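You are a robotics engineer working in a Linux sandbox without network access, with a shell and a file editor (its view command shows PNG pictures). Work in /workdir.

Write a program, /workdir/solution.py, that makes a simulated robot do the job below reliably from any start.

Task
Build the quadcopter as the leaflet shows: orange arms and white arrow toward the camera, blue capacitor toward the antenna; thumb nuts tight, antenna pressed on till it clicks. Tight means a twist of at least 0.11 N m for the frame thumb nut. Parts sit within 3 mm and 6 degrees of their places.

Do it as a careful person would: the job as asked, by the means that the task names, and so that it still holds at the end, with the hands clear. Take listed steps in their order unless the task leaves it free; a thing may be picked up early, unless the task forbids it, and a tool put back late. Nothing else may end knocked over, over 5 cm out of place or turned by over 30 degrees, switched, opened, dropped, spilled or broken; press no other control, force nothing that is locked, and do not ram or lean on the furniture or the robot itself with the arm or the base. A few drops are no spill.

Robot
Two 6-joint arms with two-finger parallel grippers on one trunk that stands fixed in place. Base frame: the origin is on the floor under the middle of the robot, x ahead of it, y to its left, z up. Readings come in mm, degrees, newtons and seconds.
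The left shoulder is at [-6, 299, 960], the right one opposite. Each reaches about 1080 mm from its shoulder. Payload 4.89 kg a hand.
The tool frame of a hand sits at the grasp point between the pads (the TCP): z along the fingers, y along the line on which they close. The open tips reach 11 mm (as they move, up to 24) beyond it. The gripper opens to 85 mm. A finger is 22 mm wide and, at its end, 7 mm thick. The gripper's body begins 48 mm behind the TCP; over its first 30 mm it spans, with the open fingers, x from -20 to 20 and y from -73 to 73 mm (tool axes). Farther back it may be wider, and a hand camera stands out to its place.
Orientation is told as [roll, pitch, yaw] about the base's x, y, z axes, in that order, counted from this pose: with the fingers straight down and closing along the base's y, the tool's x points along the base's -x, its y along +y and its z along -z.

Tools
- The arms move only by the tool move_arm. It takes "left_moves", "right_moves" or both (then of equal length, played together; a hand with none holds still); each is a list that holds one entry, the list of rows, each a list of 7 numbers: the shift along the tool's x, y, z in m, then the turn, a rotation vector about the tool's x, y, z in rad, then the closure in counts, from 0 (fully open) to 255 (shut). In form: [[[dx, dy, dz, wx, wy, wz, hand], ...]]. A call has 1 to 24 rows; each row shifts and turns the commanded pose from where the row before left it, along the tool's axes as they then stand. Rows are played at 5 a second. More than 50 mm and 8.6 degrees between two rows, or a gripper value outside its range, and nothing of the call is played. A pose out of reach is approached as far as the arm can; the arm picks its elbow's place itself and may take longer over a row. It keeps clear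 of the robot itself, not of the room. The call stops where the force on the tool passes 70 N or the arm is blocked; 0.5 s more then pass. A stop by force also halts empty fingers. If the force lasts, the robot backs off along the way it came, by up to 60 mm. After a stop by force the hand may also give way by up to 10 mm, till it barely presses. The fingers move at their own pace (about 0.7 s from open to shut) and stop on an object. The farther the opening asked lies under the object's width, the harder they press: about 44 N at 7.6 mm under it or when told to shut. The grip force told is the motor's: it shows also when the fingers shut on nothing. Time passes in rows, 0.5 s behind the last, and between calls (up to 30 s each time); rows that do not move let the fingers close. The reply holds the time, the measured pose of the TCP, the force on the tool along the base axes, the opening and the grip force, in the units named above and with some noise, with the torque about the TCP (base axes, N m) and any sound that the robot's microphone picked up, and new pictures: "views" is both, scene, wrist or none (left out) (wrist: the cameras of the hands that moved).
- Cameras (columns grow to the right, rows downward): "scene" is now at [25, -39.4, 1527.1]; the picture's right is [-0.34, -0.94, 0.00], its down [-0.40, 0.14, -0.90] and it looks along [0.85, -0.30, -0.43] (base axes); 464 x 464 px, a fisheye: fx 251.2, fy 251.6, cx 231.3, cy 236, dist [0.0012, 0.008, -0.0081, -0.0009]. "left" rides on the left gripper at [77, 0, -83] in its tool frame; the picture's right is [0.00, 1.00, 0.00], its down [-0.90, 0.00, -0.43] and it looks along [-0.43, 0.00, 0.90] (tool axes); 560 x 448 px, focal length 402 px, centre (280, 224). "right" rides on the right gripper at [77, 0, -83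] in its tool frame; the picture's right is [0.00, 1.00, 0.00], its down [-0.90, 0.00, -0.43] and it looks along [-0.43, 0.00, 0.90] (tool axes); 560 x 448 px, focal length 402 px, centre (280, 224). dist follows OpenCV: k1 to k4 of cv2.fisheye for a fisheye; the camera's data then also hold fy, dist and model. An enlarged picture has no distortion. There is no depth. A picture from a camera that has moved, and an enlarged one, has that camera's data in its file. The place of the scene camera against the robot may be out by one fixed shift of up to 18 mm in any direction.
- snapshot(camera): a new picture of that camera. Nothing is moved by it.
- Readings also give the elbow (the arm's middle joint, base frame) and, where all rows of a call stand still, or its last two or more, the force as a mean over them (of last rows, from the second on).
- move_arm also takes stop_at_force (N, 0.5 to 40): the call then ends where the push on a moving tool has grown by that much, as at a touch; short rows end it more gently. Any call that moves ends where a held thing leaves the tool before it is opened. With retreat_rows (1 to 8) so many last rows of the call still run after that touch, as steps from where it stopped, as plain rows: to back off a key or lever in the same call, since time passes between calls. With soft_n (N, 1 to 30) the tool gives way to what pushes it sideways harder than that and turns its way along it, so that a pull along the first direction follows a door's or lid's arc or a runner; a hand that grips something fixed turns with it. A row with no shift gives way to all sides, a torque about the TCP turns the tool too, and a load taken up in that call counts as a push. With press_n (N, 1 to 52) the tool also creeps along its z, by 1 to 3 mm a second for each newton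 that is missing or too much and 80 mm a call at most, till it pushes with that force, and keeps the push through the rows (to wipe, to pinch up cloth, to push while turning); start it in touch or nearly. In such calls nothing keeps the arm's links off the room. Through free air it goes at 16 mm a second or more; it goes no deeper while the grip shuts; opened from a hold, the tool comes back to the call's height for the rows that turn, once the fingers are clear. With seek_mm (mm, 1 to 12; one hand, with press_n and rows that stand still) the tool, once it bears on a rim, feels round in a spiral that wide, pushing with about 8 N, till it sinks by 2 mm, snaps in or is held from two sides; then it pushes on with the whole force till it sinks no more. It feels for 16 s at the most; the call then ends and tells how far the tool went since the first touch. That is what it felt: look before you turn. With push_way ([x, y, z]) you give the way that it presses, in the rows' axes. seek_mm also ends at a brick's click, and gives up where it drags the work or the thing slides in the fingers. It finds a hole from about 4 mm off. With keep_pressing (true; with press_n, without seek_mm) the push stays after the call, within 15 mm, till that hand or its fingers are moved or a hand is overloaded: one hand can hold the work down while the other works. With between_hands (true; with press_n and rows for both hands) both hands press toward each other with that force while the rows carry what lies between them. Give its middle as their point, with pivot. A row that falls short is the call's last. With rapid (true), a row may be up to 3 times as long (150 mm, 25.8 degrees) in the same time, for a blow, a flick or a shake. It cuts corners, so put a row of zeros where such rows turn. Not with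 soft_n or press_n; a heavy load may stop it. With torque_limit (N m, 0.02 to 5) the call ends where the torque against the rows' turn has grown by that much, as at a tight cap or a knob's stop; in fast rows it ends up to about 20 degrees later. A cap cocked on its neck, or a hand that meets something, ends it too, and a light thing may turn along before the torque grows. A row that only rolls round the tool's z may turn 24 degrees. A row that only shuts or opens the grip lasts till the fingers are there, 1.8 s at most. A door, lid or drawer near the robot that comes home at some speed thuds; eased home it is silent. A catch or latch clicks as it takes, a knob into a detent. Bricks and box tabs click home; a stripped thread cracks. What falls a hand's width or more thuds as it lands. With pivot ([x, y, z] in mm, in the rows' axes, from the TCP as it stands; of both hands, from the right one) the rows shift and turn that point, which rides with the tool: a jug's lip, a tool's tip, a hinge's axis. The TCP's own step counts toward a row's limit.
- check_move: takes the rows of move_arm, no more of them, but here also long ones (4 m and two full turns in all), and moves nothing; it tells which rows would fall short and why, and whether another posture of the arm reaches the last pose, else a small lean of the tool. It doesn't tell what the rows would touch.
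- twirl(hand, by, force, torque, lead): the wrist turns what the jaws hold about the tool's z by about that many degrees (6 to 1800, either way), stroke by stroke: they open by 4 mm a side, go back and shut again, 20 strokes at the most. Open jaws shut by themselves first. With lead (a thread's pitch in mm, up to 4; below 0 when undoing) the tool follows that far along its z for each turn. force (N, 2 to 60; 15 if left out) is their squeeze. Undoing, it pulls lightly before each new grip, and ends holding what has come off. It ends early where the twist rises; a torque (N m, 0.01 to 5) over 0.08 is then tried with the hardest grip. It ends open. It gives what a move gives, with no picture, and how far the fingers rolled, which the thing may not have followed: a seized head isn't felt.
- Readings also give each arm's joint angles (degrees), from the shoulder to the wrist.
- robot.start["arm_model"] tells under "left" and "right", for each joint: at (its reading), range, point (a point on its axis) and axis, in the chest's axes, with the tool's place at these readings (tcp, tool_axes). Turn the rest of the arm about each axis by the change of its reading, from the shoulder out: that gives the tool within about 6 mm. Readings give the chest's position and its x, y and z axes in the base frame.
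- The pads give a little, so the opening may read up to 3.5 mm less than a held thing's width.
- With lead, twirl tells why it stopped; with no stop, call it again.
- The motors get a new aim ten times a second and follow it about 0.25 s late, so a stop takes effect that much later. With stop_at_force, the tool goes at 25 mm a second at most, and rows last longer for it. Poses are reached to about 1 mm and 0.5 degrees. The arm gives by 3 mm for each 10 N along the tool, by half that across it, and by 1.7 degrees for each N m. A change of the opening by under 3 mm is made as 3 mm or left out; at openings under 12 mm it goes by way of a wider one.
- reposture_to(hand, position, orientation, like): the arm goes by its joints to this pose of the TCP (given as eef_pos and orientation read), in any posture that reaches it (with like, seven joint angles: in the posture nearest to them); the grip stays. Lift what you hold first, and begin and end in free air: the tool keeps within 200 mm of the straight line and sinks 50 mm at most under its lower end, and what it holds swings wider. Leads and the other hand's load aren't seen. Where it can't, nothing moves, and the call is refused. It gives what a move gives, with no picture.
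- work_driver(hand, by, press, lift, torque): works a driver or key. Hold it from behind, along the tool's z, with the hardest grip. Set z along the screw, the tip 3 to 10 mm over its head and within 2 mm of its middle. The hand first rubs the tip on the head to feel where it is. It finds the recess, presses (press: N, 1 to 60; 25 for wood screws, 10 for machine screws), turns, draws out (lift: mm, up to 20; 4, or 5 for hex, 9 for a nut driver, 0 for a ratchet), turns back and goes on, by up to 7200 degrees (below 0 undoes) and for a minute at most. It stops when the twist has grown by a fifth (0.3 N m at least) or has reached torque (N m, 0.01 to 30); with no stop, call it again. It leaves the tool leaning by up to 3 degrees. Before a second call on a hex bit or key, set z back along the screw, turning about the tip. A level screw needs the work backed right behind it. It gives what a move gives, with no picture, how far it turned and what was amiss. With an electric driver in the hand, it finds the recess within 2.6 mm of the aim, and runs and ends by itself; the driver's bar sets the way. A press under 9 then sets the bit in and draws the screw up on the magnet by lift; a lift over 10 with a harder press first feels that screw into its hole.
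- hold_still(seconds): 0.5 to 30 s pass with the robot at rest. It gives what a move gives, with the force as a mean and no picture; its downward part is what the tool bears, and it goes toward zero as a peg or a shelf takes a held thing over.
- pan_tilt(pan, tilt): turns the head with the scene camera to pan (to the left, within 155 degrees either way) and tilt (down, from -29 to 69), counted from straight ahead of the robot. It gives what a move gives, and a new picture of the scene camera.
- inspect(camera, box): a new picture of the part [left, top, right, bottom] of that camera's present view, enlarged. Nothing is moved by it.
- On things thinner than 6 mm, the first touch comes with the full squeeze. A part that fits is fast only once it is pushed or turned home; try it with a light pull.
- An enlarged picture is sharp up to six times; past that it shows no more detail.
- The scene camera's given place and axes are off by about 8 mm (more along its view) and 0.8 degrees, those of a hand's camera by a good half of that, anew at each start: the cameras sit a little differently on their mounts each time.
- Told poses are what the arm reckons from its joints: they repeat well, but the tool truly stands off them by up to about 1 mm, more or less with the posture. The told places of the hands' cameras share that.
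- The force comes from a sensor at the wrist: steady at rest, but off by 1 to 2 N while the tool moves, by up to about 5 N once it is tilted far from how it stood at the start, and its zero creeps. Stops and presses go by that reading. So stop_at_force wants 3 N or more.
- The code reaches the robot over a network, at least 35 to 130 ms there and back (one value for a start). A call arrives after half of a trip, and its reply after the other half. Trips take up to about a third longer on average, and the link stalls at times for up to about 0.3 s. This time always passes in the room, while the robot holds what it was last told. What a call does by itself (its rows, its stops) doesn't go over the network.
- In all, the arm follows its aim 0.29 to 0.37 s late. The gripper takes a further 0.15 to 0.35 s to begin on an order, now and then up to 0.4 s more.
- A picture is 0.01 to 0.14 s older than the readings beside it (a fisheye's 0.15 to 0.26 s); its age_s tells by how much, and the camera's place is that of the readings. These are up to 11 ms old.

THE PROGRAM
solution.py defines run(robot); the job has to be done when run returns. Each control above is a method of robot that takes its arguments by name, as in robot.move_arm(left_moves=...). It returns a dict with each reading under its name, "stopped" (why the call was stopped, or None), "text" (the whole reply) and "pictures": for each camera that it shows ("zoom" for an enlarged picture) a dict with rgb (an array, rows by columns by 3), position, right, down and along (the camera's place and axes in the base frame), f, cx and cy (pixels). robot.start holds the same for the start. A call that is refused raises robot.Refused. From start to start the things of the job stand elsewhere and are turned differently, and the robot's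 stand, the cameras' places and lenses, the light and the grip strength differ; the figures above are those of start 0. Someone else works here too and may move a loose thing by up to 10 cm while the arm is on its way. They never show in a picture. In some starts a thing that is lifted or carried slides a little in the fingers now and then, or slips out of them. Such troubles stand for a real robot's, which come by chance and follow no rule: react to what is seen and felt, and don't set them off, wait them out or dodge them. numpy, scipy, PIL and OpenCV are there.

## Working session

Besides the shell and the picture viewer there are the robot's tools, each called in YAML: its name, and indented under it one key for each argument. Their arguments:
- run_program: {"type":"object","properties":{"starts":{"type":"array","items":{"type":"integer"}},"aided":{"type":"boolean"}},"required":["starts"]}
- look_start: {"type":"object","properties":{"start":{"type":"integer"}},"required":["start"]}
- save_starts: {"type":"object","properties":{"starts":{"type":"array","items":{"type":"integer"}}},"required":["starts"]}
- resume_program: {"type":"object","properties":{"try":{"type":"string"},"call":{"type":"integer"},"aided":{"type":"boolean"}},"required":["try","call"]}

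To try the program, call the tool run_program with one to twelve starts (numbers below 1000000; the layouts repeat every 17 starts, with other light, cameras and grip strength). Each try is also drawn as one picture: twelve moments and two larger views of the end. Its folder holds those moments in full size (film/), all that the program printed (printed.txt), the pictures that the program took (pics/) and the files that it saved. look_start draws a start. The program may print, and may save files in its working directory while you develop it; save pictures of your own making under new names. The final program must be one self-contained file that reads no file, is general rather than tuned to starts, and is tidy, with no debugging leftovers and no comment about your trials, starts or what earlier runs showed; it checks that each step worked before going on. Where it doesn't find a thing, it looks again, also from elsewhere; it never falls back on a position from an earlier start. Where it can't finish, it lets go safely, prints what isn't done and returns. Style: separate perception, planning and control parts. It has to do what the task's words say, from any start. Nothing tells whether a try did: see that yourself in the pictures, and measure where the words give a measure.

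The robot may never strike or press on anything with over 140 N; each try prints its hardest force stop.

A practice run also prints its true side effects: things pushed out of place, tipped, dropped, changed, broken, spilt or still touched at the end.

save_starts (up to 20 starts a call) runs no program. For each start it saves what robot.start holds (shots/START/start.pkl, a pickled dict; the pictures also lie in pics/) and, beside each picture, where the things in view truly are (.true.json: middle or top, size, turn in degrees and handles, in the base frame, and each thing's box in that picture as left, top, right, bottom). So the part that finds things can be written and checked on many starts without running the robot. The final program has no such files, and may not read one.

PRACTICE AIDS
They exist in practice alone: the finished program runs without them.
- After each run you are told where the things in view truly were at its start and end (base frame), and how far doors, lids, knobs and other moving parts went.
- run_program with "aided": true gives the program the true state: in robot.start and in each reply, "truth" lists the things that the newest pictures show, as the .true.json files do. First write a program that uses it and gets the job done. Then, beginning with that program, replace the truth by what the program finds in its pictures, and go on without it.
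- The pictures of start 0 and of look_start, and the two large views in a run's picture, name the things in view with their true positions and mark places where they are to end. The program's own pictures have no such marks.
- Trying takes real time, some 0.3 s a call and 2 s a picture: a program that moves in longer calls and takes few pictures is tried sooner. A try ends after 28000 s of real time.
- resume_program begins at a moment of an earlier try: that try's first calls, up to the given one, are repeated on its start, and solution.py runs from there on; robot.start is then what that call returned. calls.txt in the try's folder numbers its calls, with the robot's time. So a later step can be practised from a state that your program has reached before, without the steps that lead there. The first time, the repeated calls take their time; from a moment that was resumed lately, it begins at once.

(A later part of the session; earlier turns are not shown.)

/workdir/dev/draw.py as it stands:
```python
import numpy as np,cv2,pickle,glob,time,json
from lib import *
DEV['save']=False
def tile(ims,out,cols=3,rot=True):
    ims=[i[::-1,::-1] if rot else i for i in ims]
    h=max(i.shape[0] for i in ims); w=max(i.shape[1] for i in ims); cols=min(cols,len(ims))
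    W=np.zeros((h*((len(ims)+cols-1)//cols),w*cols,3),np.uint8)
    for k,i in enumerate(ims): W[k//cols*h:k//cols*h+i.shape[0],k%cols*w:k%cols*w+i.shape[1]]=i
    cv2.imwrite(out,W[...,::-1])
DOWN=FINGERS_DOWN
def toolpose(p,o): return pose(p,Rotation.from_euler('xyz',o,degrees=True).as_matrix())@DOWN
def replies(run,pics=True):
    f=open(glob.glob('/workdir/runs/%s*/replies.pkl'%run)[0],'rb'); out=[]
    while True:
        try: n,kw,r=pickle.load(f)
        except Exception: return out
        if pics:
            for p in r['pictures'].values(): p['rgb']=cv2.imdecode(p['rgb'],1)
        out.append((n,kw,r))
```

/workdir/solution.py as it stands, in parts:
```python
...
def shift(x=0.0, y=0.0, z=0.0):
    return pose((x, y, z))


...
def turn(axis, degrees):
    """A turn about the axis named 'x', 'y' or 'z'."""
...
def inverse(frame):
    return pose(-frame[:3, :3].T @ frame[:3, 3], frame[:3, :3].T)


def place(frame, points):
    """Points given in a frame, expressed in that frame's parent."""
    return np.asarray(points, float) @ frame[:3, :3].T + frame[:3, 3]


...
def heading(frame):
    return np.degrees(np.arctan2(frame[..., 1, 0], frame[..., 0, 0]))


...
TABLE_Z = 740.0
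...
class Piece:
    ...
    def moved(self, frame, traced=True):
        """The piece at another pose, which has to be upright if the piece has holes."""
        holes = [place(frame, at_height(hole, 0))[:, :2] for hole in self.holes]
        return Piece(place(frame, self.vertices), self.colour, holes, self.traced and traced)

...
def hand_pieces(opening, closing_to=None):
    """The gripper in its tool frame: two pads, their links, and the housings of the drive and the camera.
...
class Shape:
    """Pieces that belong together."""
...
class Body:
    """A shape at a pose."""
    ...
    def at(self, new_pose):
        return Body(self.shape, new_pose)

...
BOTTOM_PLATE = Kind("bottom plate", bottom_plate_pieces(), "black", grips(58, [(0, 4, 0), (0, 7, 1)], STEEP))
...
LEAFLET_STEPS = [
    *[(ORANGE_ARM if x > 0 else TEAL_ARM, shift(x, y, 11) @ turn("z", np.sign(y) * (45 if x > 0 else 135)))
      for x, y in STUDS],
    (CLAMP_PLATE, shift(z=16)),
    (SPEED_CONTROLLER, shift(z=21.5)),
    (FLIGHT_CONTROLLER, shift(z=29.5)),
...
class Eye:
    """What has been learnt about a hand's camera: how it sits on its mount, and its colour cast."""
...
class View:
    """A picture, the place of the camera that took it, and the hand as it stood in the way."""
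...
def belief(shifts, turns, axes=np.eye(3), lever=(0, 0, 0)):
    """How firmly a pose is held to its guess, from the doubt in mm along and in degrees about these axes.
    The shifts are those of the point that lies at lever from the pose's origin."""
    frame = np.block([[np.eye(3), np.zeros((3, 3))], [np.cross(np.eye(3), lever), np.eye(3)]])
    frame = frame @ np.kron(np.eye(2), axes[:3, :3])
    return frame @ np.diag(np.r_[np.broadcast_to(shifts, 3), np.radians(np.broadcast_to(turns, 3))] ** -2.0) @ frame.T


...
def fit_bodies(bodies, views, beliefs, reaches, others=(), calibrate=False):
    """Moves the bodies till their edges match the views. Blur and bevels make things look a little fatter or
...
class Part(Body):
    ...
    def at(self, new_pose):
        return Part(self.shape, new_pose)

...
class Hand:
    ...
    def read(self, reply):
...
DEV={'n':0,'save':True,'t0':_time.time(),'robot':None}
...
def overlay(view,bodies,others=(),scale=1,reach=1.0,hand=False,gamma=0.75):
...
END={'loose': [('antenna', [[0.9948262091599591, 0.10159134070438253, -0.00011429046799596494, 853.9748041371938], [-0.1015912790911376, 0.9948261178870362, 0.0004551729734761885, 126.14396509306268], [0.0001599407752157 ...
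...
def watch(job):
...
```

```bash
cd /workdir; cp dev/final_033.py solution.py; grep -E "skew|tighten|TROUBLE" runs/036_start310/log.txt | cut -c1-150; cat > dev/t64.py <<'E'
from draw import *
import sys,pickle,lib
lib.DEV['quiet']=True
exec(open('/workdir/dev/mid_%s.py'%sys.argv[1][-3:]).read())
f=open('/workdir/runs/%s/watch.pkl'%sys.argv[1],'rb'); eye=Eye(np.array(END['hands'][0][1]),np.array(END['hands'][0][2]))
core=Shape(BOTTOM_PLATE.pieces+[p.moved(s) for k,s in LEAFLET_STEPS[4:13] for p in k.pieces])
site=np.array(END['site']); arms=[site@s for k,s in LEAFLET_STEPS[:4]]; first=None; i=0; last=None
while True:
    try: tag,n,told,foc,cen,png,hp,rp,ro,nf,_=pickle.load(f)
    except EOFError: break
    v=View(dict(position=told[:3,3],right=told[:3,0],down=told[:3,1],along=told[:3,2],f=foc,cx=cen[0]+.5,cy=cen[1]+.5,rgb=cv2.imdecode(png,1)),eye,Body(Shape(hand_pieces(85.2)[:4]),hp))
    rh=Body(Shape(hand_pieces(ro)),rp)
    bodies=[Body(core,site)]+[Body(k,T) for (k,_),T in zip(LEAFLET_STEPS,arms)]
    fits=fit_bodies(bodies,[v],[belief((2,2,.1),(.03,.03,2))]+[belief((1.5,1.5,.1),(.1,.1,2),T) for T in arms],(4,2,1) if first is None else (2,1),[rh])
    site=fits[0].pose; site=shift(*site[:2,3],TABLE_Z)@turn('z',heading(site))
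    mot=[place(x.pose,(105,0,0)) for x in fits[1:]]
    sk=[np.degrees(place(inverse(site@s),m)[1]/112.5) for m,(k,s) in zip(mot,LEAFLET_STEPS)]
    arms=[site@s@shift(-7.5)@turn('z',a)@shift(7.5) for a,(k,s) in zip(sk,LEAFLET_STEPS)]
    if first is None: first=site
    if i in(0,20): cv2.imwrite('/workdir/pics/w%d.png'%i,overlay(v,[b.at(x.pose) for b,x in zip(bodies,fits)],[rh])[...,::-1])
    print('%3d %5.1f %5.1f %5.2f | %s | %s'%(n,*(site-first)[:2,3],heading(site)-heading(first),' '.join('%4.1f'%a for a in sk),tag),flush=True); i+=1
E
python3 dev/t64.py 036_start310 > /tmp/a1.txt 2>&1; wc -l /tmp/a1.txt; head -75 /tmp/a1.txt
```

```text
#97   tighten [0.   0.12 0.11 0.14 0.18 0.18 0.25] 0.00 0.43 [-2.7 -0.6  8.9] 17.20
#194   tighten [0.   0.09 0.09 0.12 0.15 0.16 0.19 0.19] -0.01 0.43 [-2.3  0.   8.7] 17.20
#293   tighten [0.   0.08 0.09 0.13 0.15 0.17 0.18 0.24] 0.00 -0.06 [-1.3 -0.1  6.6] 17.20
#404   tighten [0.   0.09 0.11 0.14 0.18 0.2 ] 0.02 0.18 [-2.7  0.5  9.1] 17.20
#415 skew orange motor arm [0.11 0.02 0.07 | 0.03 0.03 0.67] 0.84 0.73 (791.00 -302.28 740.13 y88.39 l0.07)
#415 skew orange motor arm [0.01 0.55 0.11 | 0.02 0.14 2.05] 0.84 0.75 (791.00 -302.28 740.13 y88.38 l0.07)
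#415 skew teal motor arm [-0.18 -0.22 -0.09 | -0.02 -0.32 1.79] 0.85 0.78 (791.00 -302.28 740.13 y88.38 l0.07)
#415 skew teal motor arm [-0.29 -0.59 0.18 | -0.07 -0.43 0.43] 0.84 0.70 (791.00 -302.28 740.13 y88.39 l0.07)
163 /tmp/a1.txt
  6   0.0   0.0  0.00 |  0.3  0.3  0.2  0.2 | begin
 22   0.5  -0.3  0.20 |  0.1  0.2 -0.0 -0.0 | 6 rows roll 1 w 18 z 828.5 F [-0.2 -0.2  1.5] T 0.03 
 24   0.4  -0.3  0.20 |  0.1  0.1 -0.5 -0.0 | 3 rows roll 1 w 18 z 825.5 F [-0.3  0.4  1.1] T 0.01 
 27   0.4  -0.4  0.17 |  0.0  0.2 -0.4 -0.0 | 4 rows roll 1 w 18 z 823.8 F [-0.2  0.1  1.1] T 0.02 
 29   0.4  -0.3  0.17 |  0.2  0.1 -0.4 -0.0 | 4 rows roll 1 w 18 z 823.9 F [-0.3  0.3  1.1] T 0.00 
 31  -0.1  -0.3  0.24 | -0.2 -0.1 -0.2 -0.1 | 5 rows roll 1 w 18 z 820.1 F [-1.6 -0.1  1.4] T 0.01 
 33  -0.2  -0.3  0.27 | -0.1 -0.1 -0.3 -0.1 | 1 rows roll 1 w 18 z 820.1 F [-0.9 -0.2  3.8] T 0.00 
 35  -0.1  -0.3  0.18 | -0.2 -0.0 -0.2 -0.0 | 8 rows roll 1 w 18 z 820.1 F [-0.1  0.1  1.9] T 0.00 STOP
 37   0.3   0.1 -0.77 |  1.0  1.2  0.6  0.6 | 8 rows roll 165 w 18 z 819.7 F [-4.6  1.6  6.3] T 0.01 
 39   0.4  -0.0 -0.87 |  1.1  1.4  1.2  0.6 | 18 rows roll -165 w 25 z 819.1 F [-0.3  0.2  1.2] T 0.01 
 41   0.4  -0.5 -0.63 |  0.6  1.3  0.9  0.2 | 3 rows roll -165 w 17 z 821.1 F [-1.   1.8  1. ] T 0.00 
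 43   0.5  -0.5 -0.60 |  0.6  1.2  1.1  0.1 | 16 rows roll 165 w 17 z 820.5 F [-1.7  0.9  5.2] T 0.00 
 45   0.4  -0.6 -0.65 |  0.6  1.3  0.9  0.2 | 18 rows roll -165 w 25 z 820.3 F [-0.6  0.4  1.1] T 0.00 
 47   0.4  -0.6 -0.62 |  0.5  1.3  0.8  0.2 | 3 rows roll -165 w 18 z 820.4 F [-0.6  1.   1.1] T 0.00 
 49   0.5  -0.5 -0.60 |  0.5  1.3  1.1  0.2 | 16 rows roll 165 w 18 z 819.8 F [-2.4  0.4  4.8] T 0.02 
 51   0.4  -0.5 -0.65 |  0.7  1.3  0.9  0.2 | 18 rows roll -165 w 25 z 819.6 F [-0.3  0.   1.3] T 0.01 
 53   0.4  -0.6 -0.60 |  0.4  1.3  0.9  0.1 | 3 rows roll -165 w 18 z 819.6 F [-0.5  0.3  0.8] T 0.01 
 55   0.5  -0.6 -0.61 |  0.5  1.4  1.1  0.1 | 16 rows roll 165 w 18 z 818.7 F [-1.6  0.4  5.2] T 0.03 
 57   0.4  -0.5 -0.68 |  0.6  1.4  1.0  0.2 | 18 rows roll -164 w 25 z 818.8 F [-0.4  0.2  1.3] T 0.00 
 59   0.4  -0.7 -0.67 |  0.4  1.4  1.0  0.2 | 3 rows roll -164 w 17 z 818.9 F [-0.5  1.2  1.1] T 0.01 
 61   0.5  -0.6 -0.66 |  0.6  1.4  1.2  0.2 | 16 rows roll 164 w 17 z 818.2 F [-1.8  0.5  5.1] T 0.03 
 63   0.4  -0.6 -0.69 |  0.6  1.4  1.0  0.2 | 18 rows roll -165 w 25 z 818.3 F [-0.5  0.1  0.9] T 0.01 
 65   0.4  -0.7 -0.69 |  0.6  1.5  1.0  0.2 | 3 rows roll -165 w 18 z 818.3 F [-0.5  0.4  1.1] T 0.00 
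 67   0.6  -0.7 -0.69 |  0.6  1.5  1.3  0.2 | 16 rows roll 165 w 18 z 817.6 F [-2.1  0.1  5.1] T 0.02 
 69   0.5  -0.7 -0.69 |  0.6  1.5  1.0  0.2 | 18 rows roll -165 w 25 z 817.8 F [-0.3  0.   0.8] T -0.01 
 71   0.5  -0.7 -0.65 |  0.6  1.4  1.0  0.1 | 3 rows roll -165 w 18 z 817.9 F [-0.2  0.5  1. ] T 0.00 
 73   0.5  -0.6 -0.72 |  0.7  1.5  1.3  0.2 | 16 rows roll 165 w 18 z 817.3 F [-1.5  0.1  5.4] T 0.06 
 75   0.5  -0.7 -0.75 |  0.7  1.6  1.1  0.2 | 18 rows roll -164 w 25 z 816.6 F [-0.1  0.   1. ] T 0.01 
 77   0.5  -0.7 -0.71 |  0.6  1.4  1.2  0.1 | 3 rows roll -165 w 17 z 817.8 F [-0.5 -0.1  0.9] T 0.00 
 79   0.5  -0.6 -0.70 |  0.6  1.4  1.3  0.2 | 16 rows roll -148 w 17 z 817.8 F [-1.2  0.2  2. ] T -0.02 STOP
 81   0.4  -0.6 -0.70 |  0.6  1.5  1.1  0.2 | 4 rows roll -151 w 25 z 819.0 F [-0.2  0.   0.9] T 0.00 
 83   0.3  -0.6 -0.72 |  0.7  1.5  1.2  0.3 | 3 rows roll -151 w 17 z 817.9 F [-0.3  0.   1. ] T 0.00 
 85   0.3  -0.6 -0.69 |  0.6  1.5  1.1  0.2 | 2 rows roll -151 w 17 z 817.9 F [-2.3 -0.1  9.4] T 0.00 
 87   0.4  -0.6 -0.71 |  0.7  1.5  1.2  0.2 | 2 rows roll -146 w 17 z 817.9 F [-2.8 -0.6  9.1] T 0.12 
 89   0.4  -0.6 -0.69 |  0.5  1.4  1.1  0.2 | 2 rows roll -140 w 17 z 817.9 F [-2.1 -0.4  8.9] T 0.11 
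 91   0.5  -0.6 -0.72 |  0.6  1.5  1.2  0.1 | 2 rows roll -134 w 17 z 817.9 F [-2.5 -0.3  9.2] T 0.14 
 93   0.5  -0.7 -0.79 |  0.7  1.6  1.2  0.2 | 2 rows roll -128 w 17 z 817.9 F [-2.7 -0.5  8.9] T 0.18 
 95   0.5  -0.7 -0.84 |  0.7  1.6  1.2  0.2 | 2 rows roll -122 w 17 z 817.9 F [-2.7 -0.5  9.1] T 0.18 
 97   0.5  -0.6 -0.96 |  0.8  1.8  1.2  0.3 | 2 rows roll -116 w 17 z 817.9 F [-2.7 -0.6  8.9] T 0.25 
 99   0.7  -0.7 -0.99 |  0.7  1.9  1.2  0.3 | 1 rows roll -115 w 17 z 817.9 F [-1.4 -0.4  4.7] T 0.09 
101   0.6  -0.6 -1.03 |  0.8  1.9  1.4  0.3 | 1 rows roll -115 w 22 z 817.9 F [-0.3  0.   1. ] T 0.00 
103   0.6  -0.6 -1.01 |  0.7  1.8  1.0  0.4 | fitted
119   0.5  -0.6 -1.09 |  0.7  1.8  1.2  0.5 | 6 rows roll -3 w 18 z 828.7 F [-0.5  0.   1.2] T 0.00 
121   0.5  -0.6 -1.10 |  0.8  1.9  1.2  0.5 | 3 rows roll -3 w 18 z 825.8 F [-0.2  0.3  1.2] T 0.01 
124   0.5  -0.5 -1.10 |  0.8  1.9  1.1  0.5 | 4 rows roll -3 w 18 z 823.9 F [-0.4  0.   1.4] T 0.00 
126   0.1  -1.0 -1.41 |  1.0  1.9  1.7  0.7 | 5 rows roll -3 w 18 z 819.9 F [-0.6  0.1  2.9] T 0.00 
128   0.1  -0.9 -1.41 |  1.0  1.9  1.7  0.7 | 1 rows roll -3 w 18 z 819.9 F [-0.3 -0.2  3.2] T 0.00 
130   0.1  -1.0 -1.41 |  1.0  1.9  1.6  0.7 | 8 rows roll -3 w 18 z 819.9 F [0.  0.1 2.4] T 0.01 STOP
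132   0.1  -1.0 -1.37 |  1.0  1.9  1.8  0.6 | 9 rows roll 165 w 18 z 819.5 F [-0.5  0.1  5.9] T 0.02 
134   0.1  -0.9 -1.40 |  1.2  1.9  1.9  0.7 | 18 rows roll -165 w 25 z 819.0 F [-0.1 -0.1  0.9] T 0.00 
136   0.1  -0.9 -1.38 |  1.0  2.0  1.7  0.7 | 3 rows roll -165 w 17 z 820.6 F [-0.5  0.1  1. ] T 0.00 
138   0.2  -1.0 -1.37 |  1.0  2.0  1.4  0.7 | 16 rows roll 165 w 17 z 819.9 F [-0.8  0.3  4. ] T 0.02 
140   0.2  -0.8 -1.36 |  1.1  1.9  1.6  0.6 | 18 rows roll -165 w 25 z 819.9 F [-0.3  0.1  0.9] T 0.00 
142   0.2  -0.9 -1.36 |  1.0  1.9  1.3  0.7 | 3 rows roll -165 w 18 z 819.8 F [-0.2  0.1  1. ] T 0.00 
144   0.2  -0.8 -1.37 |  1.0  1.9  1.3  0.6 | 16 rows roll 165 w 18 z 819.2 F [-0.8 -0.1  3.8] T 0.03 
146   0.3  -0.8 -1.35 |  1.1  1.9  1.6  0.7 | 18 rows roll -165 w 25 z 819.5 F [-0.6 -0.2  0.9] T 0.00 
148   0.2  -0.7 -1.32 |  1.0  1.9  1.7  0.7 | 3 rows roll -165 w 18 z 819.5 F [-0.5 -0.5  1.3] T 0.01 
150   0.3  -0.8 -1.27 |  0.8  1.8  1.5  0.5 | 16 rows roll 165 w 18 z 818.7 F [-0.9 -0.4  5.1] T 0.03 
152   0.4  -0.7 -1.33 |  1.0  2.0  1.9  0.7 | 18 rows roll -165 w 25 z 818.3 F [-0.2  0.1  0.9] T 0.00 
154   0.4  -0.7 -1.29 |  0.9  1.9  1.5  0.6 | 3 rows roll -165 w 17 z 818.0 F [-0.9 -0.6  1.1] T 0.00 
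156   0.1  -0.9 -1.43 |  1.0  1.9  1.6  0.5 | 16 rows roll 165 w 17 z 817.2 F [-4.1 -1.3  4.2] T 0.02 
158   0.2  -0.9 -1.47 |  1.0  2.0  1.4  0.6 | 18 rows roll -165 w 25 z 817.7 F [-0.3 -0.1  0.7] T 0.00 
160   0.2  -1.0 -1.47 |  0.9  2.1  1.8  0.5 | 3 rows roll -165 w 18 z 817.7 F [-0.1  0.5  1. ] T -0.01 
162   0.2  -0.9 -1.47 |  0.9  2.1  1.6  0.5 | 16 rows roll 166 w 18 z 817.0 F [-0.8  0.7  3.5] T 0.03 
164   0.3  -0.9 -1.45 |  1.0  2.0  1.6  0.6 | 18 rows roll -166 w 25 z 817.2 F [-0.3  0.   1. ] T 0.00 
166   0.2  -0.9 -1.50 |  1.0  2.1  1.3  0.6 | 3 rows roll -165 w 18 z 817.2 F [-0.2 -0.1  1. ] T 0.00 
168   0.2  -1.0 -1.47 |  1.0  2.0  1.2  0.6 | 16 rows roll 165 w 18 z 816.6 F [-0.6 -0.3  4.2] T 0.07 
170   0.2  -0.9 -1.51 |  1.1  2.0  1.4  0.6 | 18 rows roll -165 w 25 z 817.1 F [-0.1 -0.1  0.9] T 0.00 
172   0.2  -0.8 -1.46 |  1.0  2.0  1.3  0.6 | 3 rows roll -165 w 17 z 817.1 F [-0.2 -0.3  0.8] T 0.00 
174   0.2  -0.8 -1.43 |  1.0  1.9  1.6  0.6 | 16 rows roll -150 w 17 z 817.1 F [-0.6 -0.3  0.6] T -0.01 STOP
176   0.2  -0.8 -1.47 |  1.0  2.0  1.7  0.6 | 4 rows roll -153 w 25 z 818.0 F [-0.2  0.1  0.9] T -0.01 
178   0.2  -0.9 -1.45 |  1.0  2.0  1.4  0.5 | 3 rows roll -153 w 17 z 818.0 F [0.  0.3 0.9] T -0.01 
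180   0.2  -0.8 -1.45 |  1.0  1.9  1.4  0.6 | 2 rows roll -153 w 17 z 818.0 F [-2.1 -0.2  8.5] T -0.01 
182   0.2  -0.9 -1.44 |  0.8  1.9  1.4  0.6 | 2 rows roll -147 w 17 z 818.0 F [-2.3 -0.1  8.7] T 0.08 
184   0.3  -0.8 -1.47 |  0.9  2.0  1.3  0.6 | 2 rows roll -141 w 17 z 818.0 F [-2.  -0.5  9. ] T 0.08 
```

```bash
cd /workdir && ls && cmp solution.py dev/final_033.py && echo same && diff -r src src_034 | head -200
```

```text
build.py
dev
pics
runs
shots
show_truth.py
solution.py
src
src_024
src_025
src_028
src_031
src_034
start0
same
diff -r src/d_bench.py src_034/d_bench.py
27,31d26
< def assembly(parts):
<     """The shape of these parts in their seats. Motor arms have too much play for their edges to be steered by."""
<     return Shape([piece.moved(part.seat, part.kind not in MOTOR_ARMS) for part in parts for piece in part.pieces])
< 
< 
65c60,62
<         """From now on the part is seen as one with the bottom plate."""
---
>         """From now on the part is seen as one with the bottom plate. Arms have too much play to steer by."""
>         pieces = self.drone_shape.pieces if self.fitted else []
>         self.drone_shape = Shape(pieces + [piece.moved(seat, part.kind not in MOTOR_ARMS) for piece in part.pieces])
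69,72d65
<         self.drone_shape = assembly(self.fitted)
< 
<     def drone_without(self, part):
<         return Body(assembly(other for other in self.fitted if other is not part), self.site)
345,352d337
< 
<     def skew(self, part, views):
<         """By how many degrees a fitted motor arm has swung on its pins, as far as the views tell."""
<         goal = self.site @ part.seat
<         beliefs = [belief((1, 1, 0.15), (0.05, 0.05, 1)), belief((1, 1, 0.3), (0.3, 0.5, 4), goal)]
<         drone, arm = fit_bodies([self.drone_without(part), part.at(goal)], views, beliefs, (6, 3, 1.5, 0.8))
<         log("skew", part.kind.name, fmte(inverse(drone.pose @ part.seat) @ arm.pose), drone.support, arm.support, fmt(drone.pose))  #dev
<         return abs(heading(inverse(drone.pose @ part.seat) @ arm.pose)) * (min(drone.support, arm.support) > FAIR_FIT)
diff -r src/f_planning.py src_034/f_planning.py
61d60
< MOTOR_PLAY = 9.0                      # round the motor of a fitted arm, which may have swung to either side
366,373d364
< 
< 
< def motor_grip(bench, hand, part):
<     """The best grip on the motor of a fitted arm that closes across the arm; None if there is none."""
<     relief = Relief([bench.drone_without(part), *bench.fixtures, *bench.loose])
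<     across = [grip for grip in part.kind.grips if not grip.fits and abs(grip.tool[1, 1]) > 0.99]
<     stances = Stances(hand, relief, part.kind, bench.site @ part.seat, across, {MOTOR_PLAY: 0.0}, TAKING_SLANT)
<     return next(iter(stances.ranked_grips()), None)
diff -r src/h_looking.py src_034/h_looking.py
122,123c122,123
<     def view_drone(self):
<         """Views of the drone from two opposite sides."""
---
>     def inspect_drone(self):
>         """The fitted parts that two views from opposite sides do not show in their places."""
130c130
<         return views
---
>         return self.bench.out_of_place(views)
diff -r src/i_handling.py src_034/i_handling.py
226,236d225
< 
<     def straighten(self, hand, part, grip):
<         """Closes the fingers on a fitted arm's motor where that should stand, which swings the arm into line."""
<         tool, opening = self.bench.site @ part.seat @ grip.tool, grip.width + 2 * MOTOR_PLAY
<         self.arms.travel(hand, raised(tool, 55))
<         hand.set_opening(opening)
<         if not hand.feel(tool, 5, 4):
<             hand.set_opening(0)
<             log("straighten", part.kind.name, fmt(hand.pose), hand.opening, hand.force, hand.twist)  #dev
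<             hand.set_opening(opening)
<         hand.move([raised(hand.aim, 45)], 12)
diff -r src/j_job.py src_034/j_job.py
8d7
< MOST_SKEW = 1.3     # degrees; the middle of a motor arm is then about as many mm off
124,132d122
<     def straighten_arms(self, views):
<         """Motor arms may swing on their pins while the nuts are turned. Tells whether any was straightened."""
<         bench, hand = self.bench, self.arms.right
<         crooked = [part for part in bench.fitted if part.kind in MOTOR_ARMS and bench.skew(part, views) > MOST_SKEW]
<         holds = [(part, grip) for part in crooked if (grip := motor_grip(bench, hand, part))]
<         for part, grip in holds:
<             self.handler.straighten(hand, part, grip)
<         return bool(holds)
< 
134,139c124
<         views = self.scout.view_drone()
<         for _ in range(2):
<             if not self.straighten_arms(views):
<                 break
<             views = self.scout.view_drone()
<         unseen = [part.kind.name for part in self.bench.out_of_place(views)]
---
>         unseen = [part.kind.name for part in self.scout.inspect_drone()]
```

```bash
cd /workdir && cat src_034/i_handling.py
```

```text
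NUDGES = (0, 0, 1, -1, 2, -2)   # along the tool's x, the way in which a single view is least sure
THREAD_PITCH = 0.7
NUT_START = 5.2                 # a nut that stops no higher than this over its seat has met the thread
TIGHT, TIGHT_ENOUGH = 0.19, 0.14    # N m
DRAG_FORCE = 5.0
GIVE = 0.3                      # mm for each newton that the arm pushes with


class Handler:
    """Picks parts up, sets them down and fits them."""

    def __init__(self, arms, scout):
        self.arms, self.scout, self.bench = arms, scout, arms.bench

    def take(self, transfer):
        """Picks the part up, if it lies as the plan needs it; tells whether it did."""
        hand, grip, part = transfer.hand, transfer.grip, transfer.part
        part.pose = transfer.start
        if not self.scout.examine(hand, part, grip):
            return False
        tool, relief = part.pose @ grip.tool, Relief(self.bench.bodies(but=[part]))
        cost = tool_costs(hand.kinematics, relief, tool[None], grip.width, transfer.play)[0]
        if np.isinf(cost) or is_buried(self.bench, part):
            return False

        def backed_off(length):
            """The grip's pose, moved up in the plane of the pads."""
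            return shift(*length * unit(UP - tool[2, 1] * tool[:3, 1])) @ tool

        if np.linalg.norm((backed_off(55) - hand.aim)[:2, 3]) > 2 or angle_between(tool, hand.aim) > 3:
            self.arms.travel(hand, backed_off(55))
        hand.set_opening(grip.width + 2 * transfer.play)
        if not hand.feel(backed_off(2 * bool(grip.plunge)), 5, 4) and grip.plunge:
            hand.feel(backed_off(-grip.plunge), 1, 3)
        log(" down", fmte(inverse(tool) @ hand.pose), hand.force)  #dev
        if hand.pose[2, 3] - tool[2, 3] > 2.5:
            raise Trouble(f"the fingers met something beside the {part.kind.name}")
        hand.set_opening(0)
        log(" shut", hand.opening, fmte(inverse(tool) @ hand.pose), hand.force)  #dev
        if not hand.grips(grip.width):
            hand.set_opening(max(hand.opening, grip.width) + 2 * RELEASE_PLAY)
            raise Trouble(f"the fingers did not close on the {part.kind.name}")
        hand.load = Load(part, grip, inverse(hand.pose) @ part.pose)
        hand.load.in_hand[1, 3] = inverse(grip.tool)[1, 3]
        self.bench.loose.remove(part)
        self.bench.held.append(part)
        DEV['robot'].lifting(hand)  #dev
        hand.move([raised(hand.aim, 30)], 15)
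        self.measure_load(hand, hand.close_view(), exactly=transfer.final)
        return True

    def measure_load(self, hand, view, exactly):
        hand.check_load()
        self.bench.measure_held(hand.load.part, view, exactly)
        hand.note_load()

    def measure_drone_and_load(self, hand, view):
        if not self.bench.measure_drone(view):
            raise Trouble("the drone is not where it was")
        self.measure_load(hand, view, exactly=True)

    def let_go(self, hand):
        """Opens the fingers and lifts them off."""
        load, hand.load = hand.load, None
        load.part.pose = hand.pose @ load.in_hand
        self.bench.held.remove(load.part)
        self.bench.loose.append(load.part)
        hand.set_opening(load.grip.width + 2 * RELEASE_PLAY)
        hand.move([raised(hand.aim, 45)], 12)

    def lower_and_let_go(self, hand, tool):
        DEV['drop'] = None  #dev
        if not hand.feel(raised(tool, 3 + hand.load.grip.plunge), 4, 3):
            hand.feel(raised(tool, -5), 1, 3)
        log(" set", fmte(inverse(tool) @ hand.pose), hand.force)  #dev
        self.let_go(hand)

    def set_down(self, hand, goal):
        """Sets the held part down at the goal, once a look has shown that the place is still free."""
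        part = hand.load.part
        self.arms.travel(hand, raised(hand.load.tool_for(goal), 40))
        view = hand.wide_view()
        self.measure_load(hand, view, exactly=False)
        self.bench.review([view])
        points = place(goal, part.kind.rough_skin)
        if Relief(self.bench.loose).height(points, 3).max() > TABLE_Z + 1:
            raise Trouble(f"something lies where the {part.kind.name} was to go")
        hand.move([raised(hand.load.tool_for(goal), hand.aim[2, 3] - hand.load.tool_for(goal)[2, 3])])
        self.lower_and_let_go(hand, hand.load.tool_for(goal))

    def drag(self, move):
        """Draws a part along with the fingertips, and looks where it has got to."""
        hand, part = move.hand, move.part
        hand.set_opening(0)
        self.arms.travel(hand, raised(move.tool, 30))
        if hand.feel(raised(move.tool, 4), 4, 3) or hand.feel(raised(move.tool, -5), 1, 3):
            hand.follow([raised(hand.aim, -DRAG_FORCE * GIVE)], pause=1)
            log(" pressed", fmte(inverse(move.tool) @ hand.pose), hand.force)  #dev
            hand.feel(shift(*move.way) @ hand.aim, 3, 15)
            log(" dragged", (hand.pose - move.tool)[:3, 3], hand.force)  #dev
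        hand.mishaps.append(move.tool)
        hand.move([raised(hand.aim, 45)], 12)
        self.bench.loose.remove(part)
        self.scout.look_for(part.kind, part.centre + move.way / 2)

    def empty(self, hand):
        """Sets down what the hand still holds, and forgets a part that it has lost."""
        load = hand.load
        if load:
            hand.wait()
        if load and hand.opening < 2:
            hand.load = None
            self.bench.held.remove(load.part)
        elif load:
            load.grip = replace(load.grip, width=hand.opening)
            goal = Planner(self.bench, load.part).resting_place(hand, load.grip)
            if goal is None:
                raise Impasse(f"there is no room to set the {load.part.kind.name} down")
            self.arms.travel(hand, raised(goal @ load.grip.tool, 25))
            self.lower_and_let_go(hand, goal @ load.grip.tool)

    def insert(self, hand, seat):
        """Slides the held part down over its pins; tells how high over its seat it has come to rest."""
        bench, load = self.bench, hand.load
        kind = load.part.kind

        def tool_at(level):
            return raised(load.tool_for(levelled(bench.site) @ seat), level)

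        above = max(kind.slide + 4, STUD_TOP + 8 - seat[2, 3]) + 25
        self.arms.travel(hand, tool_at(above), aside=65)
        self.measure_drone_and_load(hand, hand.close_view(place(bench.site, BOTTOM_PLATE.vertices)))
        self.arms.travel(hand, tool_at(above))
        if hand.feel(tool_at(kind.slide + 6), 5, 5):
            raise Trouble(f"the {kind.name} met something on the way to its pins")
        height = kind.slide
        for attempt, nudge in enumerate(NUDGES):
            hand.move([tool_at(height + 3)])
            view = hand.close_view(place(bench.site @ seat, kind.vertices), 50)
            if attempt:
                self.measure_drone_and_load(hand, view)
            bench.measure_together(load.part, view)
            hand.note_load()
            sideways = nudge * unit(hand.pose[:3, 0] * (1, 1, 0))
            hand.line_up(shift(*sideways) @ tool_at(height + 1.5), load.in_hand[:3, 3])
            DEV['drop'] = None  #dev
            for level, stride in ((height - 3, 1), (2.5, 3), (-5, 1)):
                touched = level < height and hand.feel(shift(*sideways) @ tool_at(level), stride, 5 + attempt)
                if touched:
                    break
            height = hand.pose[2, 3] - tool_at(0)[2, 3]
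            log(" insert", kind.name, attempt, touched, "at", height, fmte(inverse(bench.site @ seat) @ hand.pose @ load.in_hand), hand.force)  #dev
            if height < (NUT_START if kind is NUT else 2.2):
                return height
        if height < kind.slide - 3:
            return height
        raise Trouble(f"the {kind.name} does not go onto its pins")

    def regrip(self, hand, level, roll):
        """Lets go of a nut, rolls back, and grips it again with the TCP at this height."""
        rows = [hand.row(shift(z=-1.5))]
        hand.aim_fingers(25)
        hand.play(rows + [hand.row(STILL)] + hand.rows_rolling_to(roll) + [hand.row(STILL)])
        idle_twist = hand.twist
        rows = [hand.row(shift(z=hand.pose[2, 3] - level)), hand.row(STILL)]
        hand.aim_fingers(0)
        hand.play(rows + [hand.row(STILL)])
        hand.aim = hand.pose
        hand.check_load()
        return idle_twist

    def screw_down(self, hand, seat, height):
        """Runs the held nut down its stud stroke by stroke, then tightens it in small steps. The hand presses
        down while it turns, so that the drone does not turn along."""
        level = TABLE_Z + seat[2, 3] + 4 + fingertip(hand.opening)
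        turned, stops = 0.0, 0
        for _ in range(14):
            start = hand.roll
            stopped = hand.play([hand.row(shift(z=2.2))] + hand.rows_rolling_to(165), torque_limit=0.09)
            turned, stops = turned + hand.roll - start, stops + 1 if stopped else 0
            log("  stroke", round(turned), (stopped or "")[:70], hand.pose[2, 3] - level, hand.force, hand.twist, hand.opening)  #dev
            if stops and turned > 1800 or stops > 1:
                break
            self.regrip(hand, level + max(height - turned / 360 * THREAD_PITCH, 0), -165)
        for _ in range(3):
            idle_twist, twists = self.regrip(hand, level, min(hand.roll, 0)), [0.0]
            hand.play([hand.row(shift(z=3.5)), hand.row(STILL)])
            while np.mean(twists[-2:]) < TIGHT and len(twists) < 20:
                hand.play([hand.row(turn("z", 3))] * 2)
                twists.append(hand.twist - idle_twist)
            log("  tighten", np.round(twists, 2), idle_twist, hand.pose[2, 3] - level, hand.force, hand.opening)  #dev
            hand.play([hand.row(shift(z=-2))])
            hand.aim = hand.pose
            if np.mean(sorted(twists)[-3:]) >= TIGHT_ENOUGH:
                return
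        self.let_go(hand)
        raise Impasse("a thumb nut does not come tight")

    def press_home(self, hand):
        """Presses the held antenna straight down, a little harder each time; tells whether it has clicked."""
        idle, clicked = hand.force[2], False
        while not clicked and hand.force[2] - idle < 32 and distance(hand.aim, hand.pose) < 14:
            hand.follow([raised(hand.aim, -1.5)], 0.8, pause=1)
            clicked = bool(hand.heard)
            log("  press", hand.heard, hand.pose[2, 3], hand.force)  #dev
        hand.follow([raised(hand.aim, max(hand.force[2] - idle, 0) * GIVE)], 2)
        return clicked

    def fit(self, hand, seat):
        """Fits the held part, lets go of it and checks that it is home."""
        part = hand.load.part
        height = self.insert(hand, seat)
        if part.kind is NUT:
            self.screw_down(hand, seat, height)
        home = part.kind is not ANTENNA or self.press_home(hand)
        self.let_go(hand)
        if part.kind not in (NUT, ANTENNA):
            points = [*place(self.bench.site @ seat, part.kind.vertices), *place(self.bench.site, at_height(STUDS, 0))]
            home = self.bench.is_seated(part, seat, hand.close_view(points, 50))
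        if not home:
            self.bench.loose.remove(part)
            raise Trouble(f"the {part.kind.name} has not gone home")
        self.bench.add_to_drone(part, seat)
```

```bash
cd /workdir && cat src_034/j_job.py
```

```text
# ======================================================================================================
# The job
# ======================================================================================================

MISREADINGS = (ValueError, IndexError, cv2.error)   # what a picture that makes no sense does to the sums


class Job:
    """Takes the leaflet's steps in their order, and tries again where one goes wrong."""

    def __init__(self, robot):
        self.setbacks = (Trouble, robot.Refused, *MISREADINGS)
        self.bench = Bench()
        self.arms = Arms(robot, self.bench)
        self.scout = Scout(self.arms)
        self.handler = Handler(self.arms, self.scout)
        self.move = None    # the one under way
        DEV['job'] = self  #dev

    def build(self):
        self.persist(self.scout.survey, attempts=4)
        dump(self, 'survey')  #dev
        self.persist(self.place_bottom_plate)
        for kind, seat in LEAFLET_STEPS:
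            log("=== step", len(self.bench.fitted), kind.name); dump(self, len(self.bench.fitted)); DEV['troubles'] = DEV['drops'] = 0  #dev
            self.persist(self.advance, kind, seat)
        self.persist(self.inspect)

    def persist(self, step, *arguments, attempts=30):
        """Repeats a step till it tells that it is done, and puts things straight after each trouble."""
        troubled = False
        for _ in range(attempts):
            try:
                if troubled:
                    self.recover()
                    troubled = False
                if step(*arguments):
                    return
            except self.setbacks as trouble:
                print(f"Trying again: {trouble}.")
                log("TROUBLE", trouble, __import__('traceback').format_exc() if isinstance(trouble, MISREADINGS) else '')  #dev
                DEV['troubles'] = DEV.get('troubles', 0) + 1  #dev
                if DEV['troubles'] > DEV.get('limit', 6): raise Impasse("dev limit")  #dev
                if not troubled:
                    self.note_mishap()
                troubled = True
        raise Impasse("too many tries")

    def recover(self):
        """Empties the hands, and looks at how things lie where the trouble arose."""
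        spot = self.move and self.move.hand.pose[:3, 3]
        for hand in self.arms.hands:
            if hand.pose[2, 3] < TABLE_Z + 130:
                hand.follow([raised(hand.pose, 40)], 12)
            self.handler.empty(hand)
        if self.move:
            self.scout.look_for(self.move.part.kind, spot)
            self.move = None

    def note_mishap(self):
        """Has the planner shun the pose at which the move has failed, unless the part has merely slipped."""
        move = self.move
        if isinstance(move, Drag):
            move.hand.mishaps.append(move.tool)
        elif move and (not move.hand.load or move.hand.grips(move.grip.width)):
            move.hand.mishaps.append((move.goal if move.hand.load else move.start) @ move.grip.tool)
            move.part.misses += not move.hand.load

    def carry_out(self, move):
        """Tells whether the move has fitted its part."""
        self.move, site, fitted = move, self.bench.site, len(self.bench.fitted)
        dump(self, 'c%d' % DEV['robot'].n)  #dev
        log("plan", move.part.kind.name, move.hand.side, move.cost, fmt(move.part.pose), *(("DRAG", fmt(move.tool), move.way.round()) if isinstance(move, Drag) else (move.final, fmt(move.goal), "grip", move.grip.width, fmte(inverse(FINGERS_DOWN) @ move.grip.tool), move.play)))  #dev
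        if isinstance(move, Drag):
            self.handler.drag(move)
        elif self.handler.take(move):
            if move.final:
                self.handler.fit(move.hand, inverse(site) @ move.goal)
            else:
                self.handler.set_down(move.hand, move.goal)
        self.move = None
        return len(self.bench.fitted) > fitted

    def place_bottom_plate(self):
        """Brings the bottom plate to where the drone has room, unless it lies there already."""
        bench, hand = self.bench, self.arms.right
        self.scout.find(BOTTOM_PLATE)
        plate = bench.of_kind(BOTTOM_PLATE)[-1]
        for site in building_sites(bench, plate, hand.kinematics)[:20]:
            bench.site = site
            if np.allclose(site, plate.pose):
                bench.add_to_drone(plate, np.eye(4))
                return True
            move = (clearing(bench, self.arms.hands, on_site(bench))
                    or Planner(bench, plate).direct(hand, site, BOTTOM_PLATE.grips))
            if move:
                return self.carry_out(move)
        move = clearing(bench, self.arms.hands, [plate])
        return self.carry_out(move) if move else self.look_afresh(BOTTOM_PLATE)

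    def advance(self, kind, seat):
        """Makes one move toward a step of the leaflet; tells whether the step is done."""
        bench = self.bench
        self.scout.find(kind)
        for part in bench.of_kind(kind):
            if kind not in (NUT, ANTENNA) and kind.alike(part.pose, bench.site @ seat, 2.5, 5):   # fallen into place
                log("fell into place")  #dev
                bench.add_to_drone(part, seat)
                return True
        move = next_move(bench, self.arms.right, self.arms.left, kind, seat)
        return self.carry_out(move) if move else self.look_afresh(kind)

    def look_afresh(self, kind):
        """Where no move can be found, the parts may not lie as they are thought to."""
        spot = self.bench.of_kind(kind)[0].centre
        dump(self, 'noway%d' % DEV['robot'].n)  #dev
        self.bench.forget(kind)
        self.scout.look_for(kind, spot)
        raise Trouble(f"there is no way to grip the {kind.name}")

    def inspect(self):
        unseen = [part.kind.name for part in self.scout.inspect_drone()]
        print(f"Fitted, but not seen in place: {', '.join(unseen)}." if unseen else "The quadcopter is built.")
        return True

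    def withdraw(self):
        """Sets down what is still held and takes both hands away."""
        for hand, _ in itertools.product(self.arms.hands, range(3)):
            try:
                self.handler.empty(hand)
                self.arms.park(hand, self.arms.relief())
            except (Impasse, *self.setbacks) as trouble:
                print(f"While withdrawing: {trouble}.")


def run(robot):
    robot = Spy(robot)  #dev
    job = Job(robot)
    try:
        job.build()
    except Impasse as impasse:
        steps = [BOTTOM_PLATE] + [kind for kind, _ in LEAFLET_STEPS]
        print(f"Stopped: {impasse}. Not fitted:", ", ".join(kind.name for kind in steps[len(job.bench.fitted):]))
    job.withdraw()
```

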